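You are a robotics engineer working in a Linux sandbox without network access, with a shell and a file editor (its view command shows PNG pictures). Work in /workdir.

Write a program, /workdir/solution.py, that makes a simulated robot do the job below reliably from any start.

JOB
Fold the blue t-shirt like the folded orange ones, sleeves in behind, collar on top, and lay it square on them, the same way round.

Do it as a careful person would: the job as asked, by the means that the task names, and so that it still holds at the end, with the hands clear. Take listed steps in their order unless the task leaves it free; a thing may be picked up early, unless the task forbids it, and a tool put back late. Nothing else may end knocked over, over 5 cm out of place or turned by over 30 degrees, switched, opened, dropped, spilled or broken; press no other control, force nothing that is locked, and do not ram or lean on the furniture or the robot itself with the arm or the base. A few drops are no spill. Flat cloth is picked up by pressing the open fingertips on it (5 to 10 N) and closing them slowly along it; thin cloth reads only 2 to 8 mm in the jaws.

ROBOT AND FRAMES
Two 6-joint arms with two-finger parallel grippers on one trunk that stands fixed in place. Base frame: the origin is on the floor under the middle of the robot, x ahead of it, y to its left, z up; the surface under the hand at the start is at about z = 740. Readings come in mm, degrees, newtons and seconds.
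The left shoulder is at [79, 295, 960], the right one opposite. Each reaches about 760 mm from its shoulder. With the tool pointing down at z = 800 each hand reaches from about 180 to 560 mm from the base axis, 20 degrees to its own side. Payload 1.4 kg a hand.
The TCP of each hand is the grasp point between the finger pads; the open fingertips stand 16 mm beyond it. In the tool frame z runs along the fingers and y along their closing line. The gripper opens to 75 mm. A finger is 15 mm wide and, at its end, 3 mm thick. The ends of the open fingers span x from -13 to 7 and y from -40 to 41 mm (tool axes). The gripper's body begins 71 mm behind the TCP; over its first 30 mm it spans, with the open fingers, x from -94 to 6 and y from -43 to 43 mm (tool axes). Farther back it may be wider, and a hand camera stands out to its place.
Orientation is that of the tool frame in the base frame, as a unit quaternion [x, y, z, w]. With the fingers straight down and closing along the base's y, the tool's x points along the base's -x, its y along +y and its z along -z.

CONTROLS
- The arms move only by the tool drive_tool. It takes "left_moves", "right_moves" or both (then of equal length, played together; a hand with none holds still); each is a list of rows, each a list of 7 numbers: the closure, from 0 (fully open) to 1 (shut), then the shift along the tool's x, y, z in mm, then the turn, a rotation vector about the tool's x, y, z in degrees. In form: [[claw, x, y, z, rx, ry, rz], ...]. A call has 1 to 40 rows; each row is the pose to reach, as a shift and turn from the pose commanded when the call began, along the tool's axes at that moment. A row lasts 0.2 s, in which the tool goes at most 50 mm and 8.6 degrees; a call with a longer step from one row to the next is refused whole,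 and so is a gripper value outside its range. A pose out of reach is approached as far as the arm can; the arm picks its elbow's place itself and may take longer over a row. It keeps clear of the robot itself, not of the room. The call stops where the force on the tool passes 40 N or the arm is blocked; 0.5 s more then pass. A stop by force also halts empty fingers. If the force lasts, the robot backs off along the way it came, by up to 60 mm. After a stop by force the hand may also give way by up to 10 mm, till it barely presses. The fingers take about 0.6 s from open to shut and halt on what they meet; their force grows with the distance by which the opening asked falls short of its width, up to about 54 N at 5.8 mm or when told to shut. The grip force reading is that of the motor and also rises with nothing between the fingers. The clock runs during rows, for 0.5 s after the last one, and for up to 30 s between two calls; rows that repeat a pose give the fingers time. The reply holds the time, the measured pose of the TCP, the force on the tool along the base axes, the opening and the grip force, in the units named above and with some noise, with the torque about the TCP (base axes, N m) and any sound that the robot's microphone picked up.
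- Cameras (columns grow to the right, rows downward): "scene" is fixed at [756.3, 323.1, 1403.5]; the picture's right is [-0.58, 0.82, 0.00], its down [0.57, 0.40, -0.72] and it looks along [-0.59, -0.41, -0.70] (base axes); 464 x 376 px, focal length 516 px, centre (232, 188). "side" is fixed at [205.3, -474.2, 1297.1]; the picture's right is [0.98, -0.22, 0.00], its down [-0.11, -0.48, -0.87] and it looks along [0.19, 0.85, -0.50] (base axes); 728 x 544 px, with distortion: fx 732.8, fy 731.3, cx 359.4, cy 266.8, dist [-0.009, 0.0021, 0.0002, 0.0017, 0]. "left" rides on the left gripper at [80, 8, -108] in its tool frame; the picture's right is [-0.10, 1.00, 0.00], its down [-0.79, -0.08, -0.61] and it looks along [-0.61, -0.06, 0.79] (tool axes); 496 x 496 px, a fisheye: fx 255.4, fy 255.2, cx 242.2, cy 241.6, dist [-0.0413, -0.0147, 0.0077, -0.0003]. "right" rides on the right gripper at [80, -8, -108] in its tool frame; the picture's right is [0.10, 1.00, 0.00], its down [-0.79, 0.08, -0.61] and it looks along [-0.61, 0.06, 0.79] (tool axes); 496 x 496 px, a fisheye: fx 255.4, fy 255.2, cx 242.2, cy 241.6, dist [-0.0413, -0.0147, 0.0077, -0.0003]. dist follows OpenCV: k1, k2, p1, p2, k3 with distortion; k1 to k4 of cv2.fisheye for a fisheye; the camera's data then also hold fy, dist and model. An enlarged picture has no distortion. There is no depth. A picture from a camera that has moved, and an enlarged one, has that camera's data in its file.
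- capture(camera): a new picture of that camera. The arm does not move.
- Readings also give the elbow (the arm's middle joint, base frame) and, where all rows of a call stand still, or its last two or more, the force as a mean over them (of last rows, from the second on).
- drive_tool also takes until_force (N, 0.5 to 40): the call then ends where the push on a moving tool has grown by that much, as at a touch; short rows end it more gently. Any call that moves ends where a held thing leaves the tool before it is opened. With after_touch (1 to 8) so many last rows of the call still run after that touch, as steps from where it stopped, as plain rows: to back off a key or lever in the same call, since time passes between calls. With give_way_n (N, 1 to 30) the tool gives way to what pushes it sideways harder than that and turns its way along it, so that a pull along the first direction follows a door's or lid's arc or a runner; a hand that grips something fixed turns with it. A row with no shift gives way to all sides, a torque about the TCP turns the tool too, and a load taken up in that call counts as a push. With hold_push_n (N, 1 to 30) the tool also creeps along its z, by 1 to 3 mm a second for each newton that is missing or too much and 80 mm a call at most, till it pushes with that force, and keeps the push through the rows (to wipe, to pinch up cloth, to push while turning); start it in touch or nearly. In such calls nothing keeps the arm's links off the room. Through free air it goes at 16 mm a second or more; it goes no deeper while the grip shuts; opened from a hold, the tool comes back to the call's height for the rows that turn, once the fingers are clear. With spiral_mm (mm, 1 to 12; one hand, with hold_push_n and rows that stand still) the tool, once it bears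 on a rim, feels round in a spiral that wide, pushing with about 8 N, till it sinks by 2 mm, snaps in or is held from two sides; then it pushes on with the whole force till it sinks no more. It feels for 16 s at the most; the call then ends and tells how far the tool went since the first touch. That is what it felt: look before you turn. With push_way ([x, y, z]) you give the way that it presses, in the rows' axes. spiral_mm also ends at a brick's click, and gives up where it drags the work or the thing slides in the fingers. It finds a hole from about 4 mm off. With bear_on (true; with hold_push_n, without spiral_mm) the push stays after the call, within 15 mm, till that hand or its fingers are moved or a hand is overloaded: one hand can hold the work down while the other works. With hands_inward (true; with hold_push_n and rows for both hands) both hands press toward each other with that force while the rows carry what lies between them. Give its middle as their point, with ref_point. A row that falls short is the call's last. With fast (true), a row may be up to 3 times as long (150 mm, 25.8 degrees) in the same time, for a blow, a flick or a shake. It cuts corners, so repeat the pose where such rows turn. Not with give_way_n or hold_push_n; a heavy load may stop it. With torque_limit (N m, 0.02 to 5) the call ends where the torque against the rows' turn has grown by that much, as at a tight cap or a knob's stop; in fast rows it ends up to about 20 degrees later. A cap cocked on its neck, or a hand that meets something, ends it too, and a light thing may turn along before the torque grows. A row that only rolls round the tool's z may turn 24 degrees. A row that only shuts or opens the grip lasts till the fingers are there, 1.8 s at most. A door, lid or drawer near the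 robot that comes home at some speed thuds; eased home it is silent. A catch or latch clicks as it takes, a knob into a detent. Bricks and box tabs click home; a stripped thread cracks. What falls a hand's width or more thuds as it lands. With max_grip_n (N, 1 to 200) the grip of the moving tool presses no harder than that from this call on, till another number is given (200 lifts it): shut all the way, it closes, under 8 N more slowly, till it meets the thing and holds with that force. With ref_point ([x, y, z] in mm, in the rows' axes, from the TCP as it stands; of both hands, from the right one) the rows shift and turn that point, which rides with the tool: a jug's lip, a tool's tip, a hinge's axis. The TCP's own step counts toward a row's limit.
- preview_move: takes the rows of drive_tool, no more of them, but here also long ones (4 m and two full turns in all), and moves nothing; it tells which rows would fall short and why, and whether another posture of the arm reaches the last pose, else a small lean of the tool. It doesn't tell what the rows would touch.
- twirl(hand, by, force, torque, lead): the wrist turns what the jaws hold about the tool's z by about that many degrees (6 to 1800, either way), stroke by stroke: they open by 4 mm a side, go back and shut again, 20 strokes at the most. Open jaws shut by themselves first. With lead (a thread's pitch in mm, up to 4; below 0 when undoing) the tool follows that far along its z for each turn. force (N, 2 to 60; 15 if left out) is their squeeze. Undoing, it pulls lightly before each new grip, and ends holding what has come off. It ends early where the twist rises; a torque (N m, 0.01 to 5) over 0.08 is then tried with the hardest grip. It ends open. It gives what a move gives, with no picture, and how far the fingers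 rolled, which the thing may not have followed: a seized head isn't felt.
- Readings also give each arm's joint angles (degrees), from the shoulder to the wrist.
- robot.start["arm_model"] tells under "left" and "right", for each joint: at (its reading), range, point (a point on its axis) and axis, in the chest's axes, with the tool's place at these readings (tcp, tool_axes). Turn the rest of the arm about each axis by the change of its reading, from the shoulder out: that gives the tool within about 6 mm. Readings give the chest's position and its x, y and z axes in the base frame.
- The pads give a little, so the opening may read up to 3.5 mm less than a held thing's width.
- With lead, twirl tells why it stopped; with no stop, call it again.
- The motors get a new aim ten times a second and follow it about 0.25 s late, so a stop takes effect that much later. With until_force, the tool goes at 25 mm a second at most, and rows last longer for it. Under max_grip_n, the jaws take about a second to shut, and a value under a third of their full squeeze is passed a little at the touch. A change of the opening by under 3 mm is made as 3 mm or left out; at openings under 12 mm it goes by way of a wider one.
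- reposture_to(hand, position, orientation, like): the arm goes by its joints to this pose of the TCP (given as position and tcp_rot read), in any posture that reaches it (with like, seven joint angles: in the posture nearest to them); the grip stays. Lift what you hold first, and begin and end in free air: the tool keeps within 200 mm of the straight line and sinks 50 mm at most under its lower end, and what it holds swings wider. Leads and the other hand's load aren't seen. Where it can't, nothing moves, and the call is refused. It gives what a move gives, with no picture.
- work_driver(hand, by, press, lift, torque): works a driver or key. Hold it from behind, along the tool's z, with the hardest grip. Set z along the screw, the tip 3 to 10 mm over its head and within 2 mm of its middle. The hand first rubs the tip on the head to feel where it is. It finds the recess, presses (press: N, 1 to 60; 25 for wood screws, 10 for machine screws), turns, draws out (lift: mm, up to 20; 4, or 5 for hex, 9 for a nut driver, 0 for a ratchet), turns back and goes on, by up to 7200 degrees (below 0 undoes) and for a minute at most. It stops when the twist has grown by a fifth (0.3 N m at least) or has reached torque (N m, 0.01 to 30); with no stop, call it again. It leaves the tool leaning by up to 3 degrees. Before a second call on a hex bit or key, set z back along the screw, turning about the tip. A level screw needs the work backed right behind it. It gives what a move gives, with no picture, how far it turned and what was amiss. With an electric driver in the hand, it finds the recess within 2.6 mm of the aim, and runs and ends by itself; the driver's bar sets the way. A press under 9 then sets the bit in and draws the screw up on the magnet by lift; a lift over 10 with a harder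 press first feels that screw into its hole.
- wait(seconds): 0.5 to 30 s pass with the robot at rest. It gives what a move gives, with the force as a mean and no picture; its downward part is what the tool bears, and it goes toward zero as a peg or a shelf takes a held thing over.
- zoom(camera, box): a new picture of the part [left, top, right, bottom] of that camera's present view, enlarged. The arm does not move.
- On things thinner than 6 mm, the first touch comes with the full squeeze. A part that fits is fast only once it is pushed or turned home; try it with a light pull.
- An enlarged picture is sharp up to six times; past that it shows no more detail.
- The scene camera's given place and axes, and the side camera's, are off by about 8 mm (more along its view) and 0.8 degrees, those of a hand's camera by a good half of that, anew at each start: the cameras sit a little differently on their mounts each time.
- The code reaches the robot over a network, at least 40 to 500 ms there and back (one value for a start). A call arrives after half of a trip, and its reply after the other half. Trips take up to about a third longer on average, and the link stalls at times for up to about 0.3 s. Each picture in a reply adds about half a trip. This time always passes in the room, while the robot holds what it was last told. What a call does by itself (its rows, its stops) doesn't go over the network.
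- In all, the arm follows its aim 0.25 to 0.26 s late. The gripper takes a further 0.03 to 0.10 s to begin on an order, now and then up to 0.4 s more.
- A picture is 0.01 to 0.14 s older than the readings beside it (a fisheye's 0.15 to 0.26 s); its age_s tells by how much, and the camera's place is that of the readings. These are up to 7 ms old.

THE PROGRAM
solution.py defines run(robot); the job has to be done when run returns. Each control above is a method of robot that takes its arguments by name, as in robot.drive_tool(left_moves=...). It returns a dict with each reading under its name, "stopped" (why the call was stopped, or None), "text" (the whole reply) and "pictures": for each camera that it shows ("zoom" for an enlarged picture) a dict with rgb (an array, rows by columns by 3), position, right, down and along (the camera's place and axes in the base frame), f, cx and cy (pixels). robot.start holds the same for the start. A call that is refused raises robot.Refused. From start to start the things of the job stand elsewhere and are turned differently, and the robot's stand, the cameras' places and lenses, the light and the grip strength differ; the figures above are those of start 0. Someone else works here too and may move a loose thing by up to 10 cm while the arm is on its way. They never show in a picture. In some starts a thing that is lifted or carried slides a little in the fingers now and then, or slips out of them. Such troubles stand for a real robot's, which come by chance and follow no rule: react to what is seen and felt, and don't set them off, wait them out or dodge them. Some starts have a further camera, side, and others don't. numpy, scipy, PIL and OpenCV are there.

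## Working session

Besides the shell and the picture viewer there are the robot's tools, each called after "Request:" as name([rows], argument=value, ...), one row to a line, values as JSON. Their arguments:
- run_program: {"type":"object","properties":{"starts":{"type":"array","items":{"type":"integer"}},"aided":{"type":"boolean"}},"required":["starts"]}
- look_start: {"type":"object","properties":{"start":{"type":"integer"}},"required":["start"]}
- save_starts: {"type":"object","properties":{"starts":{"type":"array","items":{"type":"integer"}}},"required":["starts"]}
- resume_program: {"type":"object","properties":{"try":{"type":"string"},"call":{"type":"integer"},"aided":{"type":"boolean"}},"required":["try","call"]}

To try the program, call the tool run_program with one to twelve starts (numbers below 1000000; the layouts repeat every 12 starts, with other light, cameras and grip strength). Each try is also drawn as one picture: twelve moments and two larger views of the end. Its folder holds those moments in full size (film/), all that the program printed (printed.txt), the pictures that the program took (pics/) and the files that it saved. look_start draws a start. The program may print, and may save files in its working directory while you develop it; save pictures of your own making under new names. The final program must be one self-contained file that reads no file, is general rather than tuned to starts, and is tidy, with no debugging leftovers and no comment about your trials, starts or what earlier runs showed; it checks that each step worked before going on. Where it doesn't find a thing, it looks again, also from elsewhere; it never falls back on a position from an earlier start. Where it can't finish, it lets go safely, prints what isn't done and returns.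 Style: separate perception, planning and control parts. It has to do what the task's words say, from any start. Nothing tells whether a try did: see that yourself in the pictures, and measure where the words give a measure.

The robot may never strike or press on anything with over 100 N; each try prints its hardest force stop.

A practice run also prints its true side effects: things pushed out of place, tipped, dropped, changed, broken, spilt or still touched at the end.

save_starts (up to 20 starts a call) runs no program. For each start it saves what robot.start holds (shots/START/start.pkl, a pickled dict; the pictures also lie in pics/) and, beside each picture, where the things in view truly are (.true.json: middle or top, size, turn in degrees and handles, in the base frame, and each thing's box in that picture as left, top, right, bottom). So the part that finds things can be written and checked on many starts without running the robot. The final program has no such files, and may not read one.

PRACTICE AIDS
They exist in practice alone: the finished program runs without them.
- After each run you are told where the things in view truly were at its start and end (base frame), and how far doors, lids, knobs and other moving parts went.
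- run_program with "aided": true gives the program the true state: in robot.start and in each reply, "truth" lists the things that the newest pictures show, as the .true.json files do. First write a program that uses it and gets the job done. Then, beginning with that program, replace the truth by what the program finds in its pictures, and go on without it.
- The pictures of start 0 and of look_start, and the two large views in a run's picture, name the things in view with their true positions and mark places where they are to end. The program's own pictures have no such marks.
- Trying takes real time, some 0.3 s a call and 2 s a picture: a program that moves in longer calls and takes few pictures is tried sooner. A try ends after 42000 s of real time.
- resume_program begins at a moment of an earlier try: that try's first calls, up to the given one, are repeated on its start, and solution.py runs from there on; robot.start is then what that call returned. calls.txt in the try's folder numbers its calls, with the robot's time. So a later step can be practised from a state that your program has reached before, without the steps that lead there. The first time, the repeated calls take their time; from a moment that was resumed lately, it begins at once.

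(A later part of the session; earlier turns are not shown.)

View /tmp/m.png

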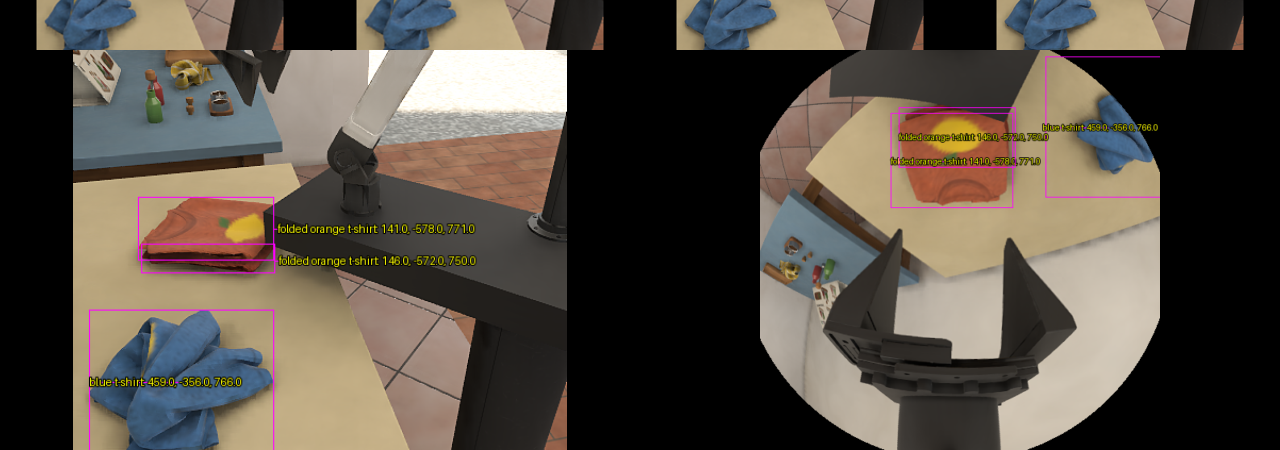

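Request:
run_program(starts=[5,29,41,77], aided=true)

```text
start 5: the program ran to its end; ended at 54 s after 52 calls; force stops 0; side effects: ct pile was pushed out of place; picture: runs/039_start5/film.png
truly, at the start (base frame, mm): blue t-shirt middle [392.0, 265.0, 766.0], its own corners (two of the hem, then the upper outer ends) [[383.0, 206.0, 746.0], [357.0, 253.0, 742.0], [425.0, 256.0, 741.0], [266.0, 339.0, 747.0]], the middle of its top edge [380.0, 319.0, 742.0], 20% lying open; folded orange t-shirt middle [611.0, 74.0, 771.0], turned -58.0 degrees; folded orange t-shirt middle [609.0, 73.0, 750.0], turned -61.0 degrees
truly, at the end (base frame, mm): blue t-shirt middle [392.0, 265.0, 766.0], its own corners (two of the hem, then the upper outer ends) [[383.0, 206.0, 746.0], [357.0, 253.0, 742.0], [425.0, 256.0, 741.0], [266.0, 339.0, 747.0]], the middle of its top edge [380.0, 319.0, 742.0], 20% lying open; folded orange t-shirt middle [563.0, -13.0, 771.0], turned -63.0 degrees; folded orange t-shirt middle [560.0, -11.0, 750.0], turned -65.0 degrees
start [([611, 74, 771], -58.0)] c[600, 72] a30.8 L242 W222
  hand [600, 72, 781, -23, 40, 0] [593, 73, 777] [9, -96, 2] [-3.0, 3.9, 3.6]
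centre [] c[602, -12] a45.6 L242 W224
  hand [582, -90, 781, 22, 20, 0] [577, -88, 778] [-64, 17, 2] [4.6, 0.9, 2.4]
near [([560, -11, 750], -65.0), ([563, -13, 771], -63.0)] c[550, -16] a26.6 L241 W213
0 steps ['>> DONE the blue shirt is not folded False\n']

start 29: the program ran to its end; ended at 58 s after 52 calls; force stops 0; side effects: ct pile was pushed out of place; picture: runs/039_start29/film.png
truly, at the start (base frame, mm): blue t-shirt middle [392.0, 265.0, 766.0], its own corners (two of the hem, then the upper outer ends) [[383.0, 206.0, 746.0], [357.0, 253.0, 742.0], [425.0, 256.0, 741.0], [266.0, 339.0, 747.0]], the middle of its top edge [380.0, 319.0, 742.0], 20% lying open; folded orange t-shirt middle [611.0, 74.0, 771.0], turned -58.0 degrees; folded orange t-shirt middle [609.0, 73.0, 750.0], turned -61.0 degrees
truly, at the end (base frame, mm): blue t-shirt middle [392.0, 265.0, 766.0], its own corners (two of the hem, then the upper outer ends) [[383.0, 206.0, 746.0], [357.0, 253.0, 742.0], [425.0, 256.0, 741.0], [266.0, 339.0, 747.0]], the middle of its top edge [380.0, 319.0, 742.0], 20% lying open; folded orange t-shirt middle [568.0, 3.0, 771.0], turned -59.0 degrees; folded orange t-shirt middle [566.0, 3.0, 750.0], turned -62.0 degrees
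start [([609, 73, 750], -61.0), ([611, 74, 771], -58.0)] c[595, 73] a32.0 L240 W219
  hand [595, 73, 781, -23, 40, 0] [586, 75, 773] [11, -85, 2] [1.7, 2.3, 8.1]
centre [([614, 0, 750], -50.0), ([617, 1, 771], -47.0)] c[603, 1] a43.7 L241 W222
  hand [580, -76, 781, 23, 25, 0] [574, -77, 777] [-62, 17, 2] [4.2, 0.2, 4.8]
near [([566, 3, 750], -62.0), ([568, 3, 771], -59.0)] c[555, 2] a30.5 L242 W220
0 steps ['>> DONE the blue shirt is not folded False\n']

start 41: the program ran to its end; ended at 34 s after 38 calls; force stops 0; side effects: ct pile is still touched; picture: runs/039_start41/film.png
truly, at the start (base frame, mm): blue t-shirt middle [392.0, 265.0, 766.0], its own corners (two of the hem, then the upper outer ends) [[383.0, 206.0, 746.0], [357.0, 253.0, 742.0], [425.0, 256.0, 741.0], [266.0, 339.0, 747.0]], the middle of its top edge [380.0, 319.0, 742.0], 20% lying open; folded orange t-shirt middle [611.0, 74.0, 771.0], turned -58.0 degrees; folded orange t-shirt middle [609.0, 73.0, 750.0], turned -61.0 degrees
truly, at the end (base frame, mm): blue t-shirt middle [392.0, 265.0, 766.0], its own corners (two of the hem, then the upper outer ends) [[383.0, 206.0, 746.0], [357.0, 253.0, 742.0], [425.0, 256.0, 741.0], [266.0, 339.0, 747.0]], the middle of its top edge [380.0, 319.0, 742.0], 20% lying open; folded orange t-shirt middle [625.0, 20.0, 768.0], turned -57.0 degrees; folded orange t-shirt middle [619.0, 32.0, 750.0], turned -60.0 degrees
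start [([609, 73, 750], -61.0), ([611, 74, 771], -58.0)] c[605, 68] a31.2 L247 W226
0 steps ['>> FAILED Traceback (most recent call last):\n']

start 77: the program ran to its end; ended at 50 s after 52 calls; force stops 0; side effects: ct pile was pushed out of place; picture: runs/039_start77/film.png
truly, at the start (base frame, mm): blue t-shirt middle [392.0, 265.0, 766.0], its own corners (two of the hem, then the upper outer ends) [[383.0, 206.0, 746.0], [357.0, 253.0, 742.0], [425.0, 256.0, 741.0], [266.0, 339.0, 747.0]], the middle of its top edge [380.0, 319.0, 742.0], 20% lying open; folded orange t-shirt middle [611.0, 74.0, 771.0], turned -58.0 degrees; folded orange t-shirt middle [609.0, 73.0, 750.0], turned -61.0 degrees
truly, at the end (base frame, mm): blue t-shirt middle [392.0, 265.0, 766.0], its own corners (two of the hem, then the upper outer ends) [[383.0, 206.0, 746.0], [357.0, 253.0, 742.0], [425.0, 256.0, 741.0], [266.0, 339.0, 747.0]], the middle of its top edge [380.0, 319.0, 742.0], 20% lying open; folded orange t-shirt middle [577.0, -11.0, 771.0], turned -77.0 degrees; folded orange t-shirt middle [575.0, 23.0, 750.0], turned -80.0 degrees
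start [([611, 74, 771], -58.0)] c[599, 76] a32.2 L245 W223
  hand [599, 76, 781, -23, 40, 0] [592, 78, 774] [10, -79, 1] [2.6, 1.3, 7.1]
centre [] c[607, 18] a33.9 L236 W251
  hand [572, -55, 781, 26, 25, 0] [565, -57, 773] [-64, 14, 3] [0.8, -0.5, 4.6]
near [([575, 23, 750], -80.0), ([577, -11, 771], -77.0)] c[568, 3] a13.3 L236 W250
0 steps ['>> DONE the blue shirt is not folded False\n']
```

```bash
cd /workdir; wc -l src/*.py; cat src/a_base.py src/d_plan.py
```

```text
   175 src/a_base.py
   297 src/b_vision.py
   132 src/c_survey.py
   158 src/c_tshirt.py
   286 src/d_plan.py
   245 src/e_legs.py
   172 src/f_pile.py
   453 src/f_steps.py
    97 src/g_control.py
   339 src/h_job.py
  2354 total
"""Fold the blue t-shirt like the orange ones and lay it square on their pile."""
import contextlib
import functools
import itertools
from dataclasses import dataclass, replace

import cv2
import numpy as np
from scipy import ndimage, sparse
from scipy.optimize import least_squares
from scipy.sparse.linalg import spsolve
from scipy.spatial.transform import Rotation

# Lengths are in mm and angles in degrees, in the base frame, unless said otherwise.
HANDS = ("left", "right")
SIDE = {"left": 1.0, "right": -1.0}
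OTHER = {"left": "right", "right": "left"}
TABLE_Z = 740.0


class Failure(Exception):
    """A step of the job could not be done."""


# ======================================================================================
# Geometry and the arm's kinematics
# ======================================================================================

def unit(v):
    v = np.asarray(v, float)
    return v / np.maximum(np.linalg.norm(v, axis=-1, keepdims=True), 1e-9)


def norm(v):
    return np.linalg.norm(v, axis=-1)


def heading(angle):
    return np.stack([np.cos(np.radians(angle)), np.sin(np.radians(angle))], -1)


def bearing(v):
    v = np.asarray(v)
    return np.degrees(np.arctan2(v[..., 1], v[..., 0]))


def wrap(angle, period=360.0):
    return (angle + period / 2) % period - period / 2


def left_of(v):
    return np.stack([-v[..., 1], v[..., 0]], -1)


def at_height(xy, height):
    """The points that lie `height` above the table at xy."""
    xy = np.asarray(xy, float)
    return np.stack(np.broadcast_arrays(xy[..., 0], xy[..., 1], TABLE_Z + height), -1)


def rot_about(axis, angle):
    i, j = (axis + 1) % 3, (axis + 2) % 3
    matrix = np.zeros(np.shape(angle) + (3, 3))
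    matrix[..., axis, axis] = 1.0
    matrix[..., i, i] = matrix[..., j, j] = np.cos(np.radians(angle))
    matrix[..., j, i] = np.sin(np.radians(angle))
    matrix[..., i, j] = -matrix[..., j, i]
    return matrix


rot_x, rot_y, rot_z = (functools.partial(rot_about, axis) for axis in range(3))


def rot_vector(vector):
    return cv2.Rodrigues(np.radians(np.asarray(vector, float)))[0]


def turn_between(first, second):
    """Rotation vector from one orientation to another, in the axes of the first."""
    return Rotation.from_matrix(first.T @ second).as_rotvec(degrees=True)


TOOL_DOWN = np.diag([-1.0, 1.0, -1.0])
FINGERTIP, OPENING = 16.0, 75.0
LINKS = np.array([[20.0, 0, 0], [0, 0, 264.0], [245.0, 0, 60.0], [0, 0, -74.0], [44.0, 0, 166.3 + FINGERTIP]])
JOINT_LOW = np.array([-148.0, -88.0, 33.0, -88.0, 2.0, -120.0])
JOINT_HIGH = np.array([173.0, 118.0, 175.0, 88.0, 178.0, 120.0])
JOINT_STIFFNESS = np.array([80.0, 80.0, 80.0, 10.0, 10.0, 10.0])  # N m per radian

# A hand's pose is six numbers: the fingertips' place, then `yaw`, `tilt` and `lean`. The fingers
# slope by `tilt` toward `yaw` and close across it; with no `lean` both tips are equally high.
YAW, TILT, LEAN = 3, 4, 5


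def shoulder(hand):
    return np.array([60.0, 300.0 * SIDE[hand], 960.0])


def axes_of(pose):
    return rot_z(pose[..., YAW]) @ rot_x(pose[..., LEAN]) @ rot_y(-pose[..., TILT]) @ TOOL_DOWN


def outward(hand, places):
    return bearing(np.asarray(places)[..., :2] - shoulder(hand)[:2])


def natural_yaw(hand, place, yaw, limit=180.0):
    """The yaw, give or take full turns, that is nearest to the way the arm points, and at most `limit` off it."""
    return outward(hand, place) + np.clip(wrap(yaw - outward(hand, place)), -limit, limit)


def pose_at(hand, q):
    tip, axes = tool_frame(hand, q)
    yaw, lean, tilt = Rotation.from_matrix(axes @ TOOL_DOWN).as_euler("ZXY", degrees=True)
    return np.r_[tip, natural_yaw(hand, tip, yaw), -tilt, lean]


def arm_chain(hand, q):
    """Places of shoulder, elbow, forearm end, wrist and fingertips, and the axes of the links that end there."""
    q = np.moveaxis(q, -1, 0)
    axes = [rot_z(-SIDE[hand] * q[0])]
    for angle in (q[1], q[2] - 90, q[3] - 90):
        axes.append(axes[-1] @ rot_y(angle))
    axes.append(axes[-1] @ rot_x(SIDE[hand] * (q[4] - 90)) @ rot_z(SIDE[hand] * q[5]) @ TOOL_DOWN)
    axes = np.stack(axes, -3)
    return shoulder(hand) + np.cumsum((axes @ LINKS[..., None])[..., 0], -2), axes


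def tool_frame(hand, q):
    points, axes = arm_chain(hand, q)
    return points[..., -1, :], axes[..., -1, :, :]


def joints_for(hand, pose):
    """Joint angles that give these poses; where the arm is too short, its elbow is overstretched."""
    axes = axes_of(pose)
    wrist = pose[..., :3] - axes @ LINKS[4] - shoulder(hand)
    azimuth = bearing(wrist)
    m = rot_z(-azimuth) @ axes @ TOOL_DOWN
    pitch = np.arctan2(m[..., 0, 2], m[..., 2, 2])
    out = norm(wrist[..., :2]) - LINKS[0, 0] - LINKS[3, 2] * np.sin(pitch)
    up = wrist[..., 2] - LINKS[3, 2] * np.cos(pitch)
    upper_arm, forearm = norm(LINKS[1:3])
    cosine = (out ** 2 + up ** 2 - upper_arm ** 2 - forearm ** 2) / (2 * upper_arm * forearm)
    bend = np.arccos(np.clip(cosine, -1, 0.99)) - np.clip(2 * (cosine - 0.99), 0, 1.5)
    lean = np.arctan2(out, up) - np.arctan2(forearm * np.sin(bend), upper_arm + forearm * np.cos(bend))
    elbow = bend + np.arctan2(LINKS[2, 2], LINKS[2, 0])
    swing, roll = -np.arcsin(np.clip(m[..., 1, 2], -1, 1)), np.arctan2(m[..., 1, 0], m[..., 1, 1])
    q = np.degrees(np.stack([-np.radians(azimuth), lean, elbow, pitch - lean - elbow, swing, roll], -1))
    return wrap(q * [SIDE[hand], 1, 1, 1, SIDE[hand], SIDE[hand]] + [0, 0, 0, 180, 90, 0])


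def joint_margins(q):
    """How many degrees each joint keeps from its ends, and the elbow from being stretched."""
    return np.minimum(q - JOINT_LOW, JOINT_HIGH - q)


def bent_joints(hand, q, offsets):
    """Where the links stand when the motors read q: off by `offsets` and sagging a little."""
    points, _ = arm_chain(hand, q)
    out = (points - shoulder(hand))[:, :2] @ heading(-SIDE[hand] * q[0])
    wrist_load = out[3:].mean()
    sag = [0.0, 0.5e-3 * (out[1] + 2 * wrist_load - 3 * out[0]),
           0.7e-3 * (wrist_load - out[1]), 2.0e-3 * (wrist_load - out[2]), 0.0, 0.0]
    return q + offsets + sag


def yielding(hand, q, push):
    """By how much the soft joints must be overdriven for the fingertips to push down with `push` (N)."""
    points, axes = arm_chain(hand, q)
    pitch = axes[..., 0, :, 1]
    turns = np.stack([0 * pitch, pitch, pitch, pitch, SIDE[hand] * axes[..., 3, :, 0],
                      -SIDE[hand] * axes[..., 4, :, 2]], -2)
    levers = points[..., 4:, :] - points[..., [0, 0, 1, 2, 3, 3], :]
    return np.degrees((np.cross(levers, [0, 0, -push]) * turns).sum(-1) / 1000.0 / JOINT_STIFFNESS)


# ======================================================================================
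# Planning: where the arms can be, and routes for both of them
# ======================================================================================

SHELF_LOW, SHELF_HIGH = np.array([-200.0, -437.0, 600.0]), np.array([163.0, 437.0, 862.0])
MAST, MAST_RADIUS, UPPER_ARM_RADIUS = np.array([-40.0, 0.0]), 27.0, 48.0
# Balls that wrap an arm: the link that carries each, its place from that link's end, and its radius.
BALLS = np.array([[1, 0, 0, 0, 51], [1, 0, 0, -100, 48], [2, -200, 0, -8, 34], [2, -155, -10, -3, 32], [2, -101, -5, 4, 27],
                  [2, -51, -11, -1, 27], [2, 12, -10, -3, 42], [3, 2, 3, -7, 38], [3, 64, 5, -1, 42],
                  [4, -10, 42, -76, 20], [4, -10, -51, -68, 16], [4, -88, 35, -84, 12], [4, -88, -52, -78, 12],
                  [4, -40, 0, -121, 30], [4, 33, 0, -123, 12], [4, 83, 8, -130, 18],
                  [4, -2, 35, -15, 12], [4, -7, -34, -18, 14]], float)
ABOVE_FINGERS = slice(0, -2)
BERTH = BALLS[:, 4] + np.r_[27, 6, 8, 15, 8, 4, 3, np.zeros(len(BALLS) - 7)]  # elbow and forearm need more from the other arm
PINCH_FORCE = 7.0


class Unreachable(Failure):
    """The arms cannot go where a plan wants them."""


def arm_balls(hand, q):
    points, axes = arm_chain(hand, q)
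    links, places = BALLS[:, 0].astype(int), BALLS[:, 1:4] * [1, SIDE[hand], 1]
    return points[..., links, :] + (axes[..., links, :, :] @ places[..., None])[..., 0]


def body_gap(hand, balls):
    """How far an arm keeps from the shelf that carries it, from the mast and from its own upper arm."""
    shelf = norm(np.maximum(np.maximum(SHELF_LOW - balls, balls - SHELF_HIGH), 0))
    gaps = np.minimum(shelf, norm(balls[..., :2] - MAST) - MAST_RADIUS)
    out, way = balls - shoulder(hand), balls[..., :1, :] - shoulder(hand)
    share = np.clip((out * way).sum(-1) / (way * way).sum(-1), -0.4, 1)
    own = np.where(BALLS[:, 0] > 2, norm(out - share[..., None] * way) - UPPER_ARM_RADIUS, np.inf)
    return (np.minimum(gaps, own) - BALLS[:, 4]).min(-1)


def arms_gap(left, right):
    squares = ((left ** 2).sum(-1)[..., :, None] + (right ** 2).sum(-1)[..., None, :]
               - 2 * left @ np.swapaxes(right, -1, -2))
    return (np.sqrt(np.maximum(squares, 0)) - BERTH[:, None] - BERTH).min((-1, -2))


def lean_share(height):
    """How much of a slope may go into leaning: none for a pinch, little near the table."""
    return np.clip(height / 120, 0.3, 1.0) if height else 0.0


def sloping(hand, points, yaws, slopes, share):
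    """Poses whose fingers slope away from the shoulder."""
    off = np.radians(outward(hand, points) - yaws)
    tilts = slopes * (np.cos(off) if share else 1.0)
    return np.stack(np.broadcast_arrays(*np.moveaxis(points, -1, 0), yaws, tilts, share * slopes * np.sin(off)), -1)


@dataclass
class Stance:
    """Poses of a hand at one place, with what each costs and the balls round the arm as it touches and as it presses."""
    poses: np.ndarray
    costs: np.ndarray
    balls: np.ndarray


class Space:
    """Tells how much room the arms have: in their joints, from the robot, the table and the pile."""

    def __init__(self, calibration, pile=None):
        self.calibration, self.pile = calibration, pile
        self.caution = 0.0  # added to the room between the arms, after the robot has found it too little

    def room(self, hand, poses, push=0.0):
        """Margins of one arm, scaled so that 0 is just enough and 5 is ample, and the balls round it."""
        joints = joints_for(hand, poses)
        readings = joints - self.calibration.errors[hand][:6]
        if push:
            joints = readings = readings + yielding(hand, joints, push)
        balls = arm_balls(hand, (joints + readings) / 2)
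        below = balls[..., 2] - TABLE_Z + 8 * push
        if self.pile:
            below = np.minimum(below, np.maximum(below - PILE_HEIGHT, self.pile.outside(balls)))
        gaps = [(body_gap(hand, arm_balls(hand, readings)) - 4) / 2,
                ((below - BALLS[:, 4])[..., ABOVE_FINGERS].min(-1) - 4) / 2]
        return np.concatenate([joint_margins(readings) - 2, np.stack(gaps, -1)], -1), balls

    def margins(self, poses):
        """All margins for poses of both hands, which stand side by side in the last axis but one."""
        (left, left_balls), (right, right_balls) = (self.room(hand, poses[..., i, :]) for i, hand in enumerate(HANDS))
        return np.concatenate([left, right, (arms_gap(left_balls, right_balls)[..., None] - 6) / 4], -1)

    def ground(self, place):
        return PILE_HEIGHT if self.pile and self.pile.outside(place) < 5 else 0.0

    def settle(self, hand, place, height, yaw):
        """The pose at this place and yaw that slopes just enough to leave the arm room."""
        slopes = np.arange(0.0, 86.0, 5.0)
        poses = sloping(hand, at_height(place, height), natural_yaw(hand, place, yaw), slopes, lean_share(height))
        return poses[np.argmax(np.minimum(self.room(hand, poses)[0].min(-1), 9) - slopes / 30)]

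    def settle_both(self, places, height, yaws, wished_tilts):
        """Likewise for two hands so near that they could meet. A change of tilt wrings the cloth, and worse if the
        fingers turn away from the other hand; a lean only bends it."""
        tilts, leans = (a.ravel() for a in np.meshgrid(np.arange(-50.0, 81, 5), lean_share(height) * np.arange(-70.0, 71, 7)))
        stances = []
        for hand, place, other, yaw, wish in zip(HANDS, places, places[::-1], yaws, wished_tilts):
            poses = np.stack(np.broadcast_arrays(*at_height(place, height), yaw, tilts, leans), -1)
            margins, balls = self.room(hand, poses)
            inward = (tilts - wish) * np.sign(heading(yaw) @ (other - place))
            costs = (np.maximum(inward / 30, -inward / 15) ** 2 + (leans / 70) ** 2
                     + (np.maximum(7 - margins.min(-1), 0) / 3) ** 2 + np.maximum(2 - margins.min(-1), 0) ** 2)
            best = np.argsort(costs)[:130]
            stances.append(Stance(poses[best], costs[best], balls[best]))
        left, right = stances
        costs = left.costs[:, None] + right.costs + (np.maximum(36 - arms_gap(left.balls[:, None], right.balls), 0) / 14) ** 2
        i, j = np.unravel_index(costs.argmin(), costs.shape)
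        return {"left": left.poses[i], "right": right.poses[j]}

    def stance(self, hand, place, closing, play, wish=None, slide=(0.0, 0.0), tilt=0.0):
        """The ways to pinch at `place`, closing within `play` of `closing`; those near the yaw `wish` and `tilt` cost less."""
        turns = np.arange(-play, play + 1, 10.0 if play > 15 else 5.0)
        senses, turns, tilts = (a.ravel() for a in np.meshgrid([-90, 90], turns, np.arange(0, 46, 5.0)))
        ground = self.ground(place)
        poses = sloping(hand, at_height(place, ground), natural_yaw(hand, place, closing + senses + turns), 0, 0)
        poses[:, TILT] = tilts
        (free, balls), (pressed, pressed_balls) = self.room(hand, poses), self.room(hand, poses, PINCH_FORCE)
        fingertips = place + np.multiply.outer([0.5, -0.5], OPENING * heading(poses[:, YAW] + 90))
        least = np.minimum(np.minimum(free, pressed).min(-1), -self.calibration.table.outside(fingertips).max(0) / 2)
        if any(slide):
            least = np.minimum(least, self.room(hand, poses - np.r_[slide, 0, 0, 0, 0])[0].min(-1))
        if self.pile and not ground:
            least = np.minimum(least, (self.pile.outside(balls[:, -2:]).min(-1) - 14) / 2)
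        costs = abs(tilts - tilt) / 45 + (turns / (play + 10)) ** 2 + np.maximum(6 - least, 0) / 4
        if wish is not None:
            costs += np.clip(abs(wrap(poses[:, YAW] - wish)) - play, 0, 70) / 40
        good = np.nonzero(least > 1.5)[0]
        good = good[np.argsort(costs[good])[:140]]
        return Stance(poses[good], costs[good], np.stack([balls[good], pressed_balls[good]], 1))

    def together(self, places, closings, play, wishes=(None, None), slide=(0.0, 0.0), tilts=(0.0, 0.0)):
        """The cost and the poses of the best way for both hands to pinch at once; no poses if there is none."""
        left, right = (self.stance(*asked, play, wish, slide, tilt)
                       for *asked, wish, tilt in zip(HANDS, places, closings, wishes, tilts))
        gaps = arms_gap(left.balls[:, None], right.balls).min(-1)
        costs = np.where(gaps > 8 + self.caution, left.costs[:, None] + right.costs + np.maximum(25 - gaps, 0) / 12, np.inf)
        if not np.isfinite(costs).any():
            return np.inf, None
        i, j = np.unravel_index(costs.argmin(), costs.shape)
        return costs[i, j], {"left": left.poses[i], "right": right.poses[j]}


class Reach:
    """A table of the room that an arm has, by place and direction, in the best of some poses."""

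    GRID, STEP = Grid((-210, -1020), (840, 1050), 30.0), 15.0

    def __init__(self, space, hand, poses_for, push=0.0):
        ways = np.arange(0.0, 360.0 + self.STEP, self.STEP)
        near = abs(norm(self.GRID.points - shoulder(hand)[:2]) - 480) < 350
        self.table = np.full((*self.GRID.shape, len(ways)), -30.0)
        for poses in poses_for(self.GRID.points[near][:, None], ways):
            self.table[near] = np.maximum(self.table[near], space.room(hand, poses, push)[0].min(-1))

    def cost(self, places, *ways):
        """Nothing where the arm has ample room in one of these directions, and much where it has none."""
        cells = np.moveaxis(self.GRID.to_cells(np.atleast_2d(places)), -1, 0)[::-1]
        margin = np.max([ndimage.map_coordinates(self.table, np.broadcast_arrays(*cells, way % 360 / self.STEP),
                                                 order=1, mode="nearest") for way in ways], 0)
        return np.maximum(6 - margin, 0) / 5 + 1.5 * np.clip(2.5 - margin, 0, 12)


@functools.lru_cache(None)
def holding_reach(calibration, hand, height):
    """The reach, by yaw, of a hand that holds cloth at this height or pinches it on the table."""
    def poses_for(places, yaws):
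        for slope in (0.0, 15.0, 30.0, 45.0, 60.0) if height < 100 else (40.0, 60.0, 80.0):
            yield sloping(hand, at_height(places, height), yaws, slope, lean_share(height))

    return Reach(Space(calibration), hand, poses_for, 0.0 if height else PINCH_FORCE)


ROW_SECONDS = 0.2
TURN_SPEED, LADEN_TURN_SPEED = 100.0, 60.0  # degrees per second; the soft wrists trail in quick turns
CLOSE_GAP = 170.0  # hands nearer to each other than this would wring cloth out of the jaws in quick turns


def lifted(pose, by):
    return pose + [0, 0, by, 0, 0, 0]


def placed(pose, place, height):
    return np.r_[at_height(place, height), pose[3:]]


@dataclass
class Row:
    """Both hands' poses, openings and downward pushes at the end of one row of the drive."""
    poses: np.ndarray
    widths: np.ndarray
    pushes: np.ndarray


class Route:
    """A path of both hands, put together leg by leg; `rows` bends it to where the arms can be."""

    def __init__(self, space, start):
        self.space = space
        self.wish, self.slack, self.legs = [start.poses], [np.zeros((2, 6))], []
        self.widths, self.pushes = start.widths.copy(), np.zeros(2)

    def end(self, hand):
        return self.wish[-1][HANDS.index(hand)]

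    def jaws(self, hands, width, push=0.0):
        """The opening and the push for the legs that follow."""
        for hand in hands:
            self.widths[HANDS.index(hand)], self.pushes[HANDS.index(hand)] = width, push

    def move(self, goals, speed=300.0, exact=False):
        """Straight to `goals`, in one row at least; the turn of the tools may give unless `exact`."""
        start = self.wish[-1]
        goal = np.array([goals.get(hand, self.end(hand)) for hand in HANDS])
        count = int(max(norm(goal[:, :3] - start[:, :3]).max() / 40, abs(goal - start)[:, 3:].max() / 12)) + 1
        for poses in np.linspace(start, goal, count + 1)[1:]:
            self.wish.append(poses)
            self.slack.append(np.array([self._slack(pose, width, push > 0 or (exact and hand in goals))
                                        for hand, pose, width, push in zip(HANDS, poses, self.widths, self.pushes)]))
        self.legs.append((len(self.wish) - 1 - count, len(self.wish), speed, self.widths.copy(), self.pushes.copy()))

    def shift(self, hands, by, speed=300.0, exact=False):
        self.move({hand: self.end(hand) + np.r_[by, 0, 0, 0] for hand in hands}, speed, exact)

    def pause(self, rows):
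        for _ in range(rows):
            self.legs.append((len(self.wish) - 1, len(self.wish), 1.0, self.widths.copy(), self.pushes.copy()))

    @staticmethod
    def _slack(pose, width, exact):
        """How far a pose may stray: a hand that holds cloth keeps its place, a low one its level."""
        if exact:
            return np.zeros(6)
        aloft = np.clip((pose[2] - TABLE_Z - 20) / 120, 0, 1)
        shift = 30.0 * max(aloft - 0.6, 0) / 0.4 if width > 0 else 0.0
        return np.array([shift, shift, shift / 2, 6 + 9 * aloft, 8 + 14 * aloft, 0.5 + 20 * aloft])

    def _bend(self):
        """The poses nearest to the wished ones that leave the arms room, changing smoothly."""
        wish, slack = np.array(self.wish), np.array(self.slack)
        count = len(wish)
        steps = sparse.kron(sparse.diags([1.0, -1.0], [0, 1], (count - 1, count)), sparse.eye(12))
        steps = steps @ sparse.diags((slack / [8, 8, 8, 5, 5, 5]).ravel())
        keep = sparse.eye(12 * count) + steps.T @ steps
        probes = np.r_[np.zeros((1, 12)), 0.01 * np.eye(12)].reshape(13, 1, 2, 6)
        x, best = np.zeros_like(wish), (-np.inf, wish)
        for attempt in range(24):
            margins = self.space.margins(wish + slack * (x + probes))
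            least = margins[0][slack.any((1, 2))].min(initial=9.0)
            best = max(best, (least, wish + slack * x), key=lambda found: found[0])
            if least > 3.5 or (attempt > 9 and best[0] > 1.5):
                break
            wants = 1.5 * np.logaddexp(0, 5 - margins)
            slopes = np.moveaxis(wants[1:] - wants[0], 0, -1) / 0.01
            blocks = np.swapaxes(slopes, 1, 2) @ slopes
            curvature = keep + sparse.bsr_matrix((blocks, np.arange(count), np.arange(count + 1)))
            step = spsolve(curvature.tocsc(), keep @ x.ravel() + (slopes * wants[0][..., None]).sum(1).ravel())
            x -= np.clip(step.reshape(x.shape), -0.8, 0.8) * (1.0 if attempt < 6 else 0.5)
        return best

    def possible(self):
        return self._bend()[0] > 0.5

    def rows(self):
        least, poses = self._bend()
        if least < -1.5:
            raise Unreachable("the arms have no room for this move")
        rows = []
        for first, end, speed, widths, pushes in self.legs:
            leg = poses[first:end]
            steps = np.diff(leg, axis=0)
            turn_speed = TURN_SPEED if widths.any() or norm(leg[0, 0, :3] - leg[0, 1, :3]) > CLOSE_GAP else LADEN_TURN_SPEED
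            seconds = np.maximum(norm(steps[..., :3]) / speed, norm(steps[..., 3:]) / turn_speed).max(-1, initial=1e-6)
            clock = np.r_[0.0, np.cumsum(seconds)]
            for moment in np.linspace(0, clock[-1], int(clock[-1] / ROW_SECONDS) + 2)[1:]:
                pose = [np.interp(moment, clock, track) for track in leg.reshape(-1, 12).T]
                rows.append(Row(np.reshape(pose, (2, 6)), widths, pushes))
        return rows
```

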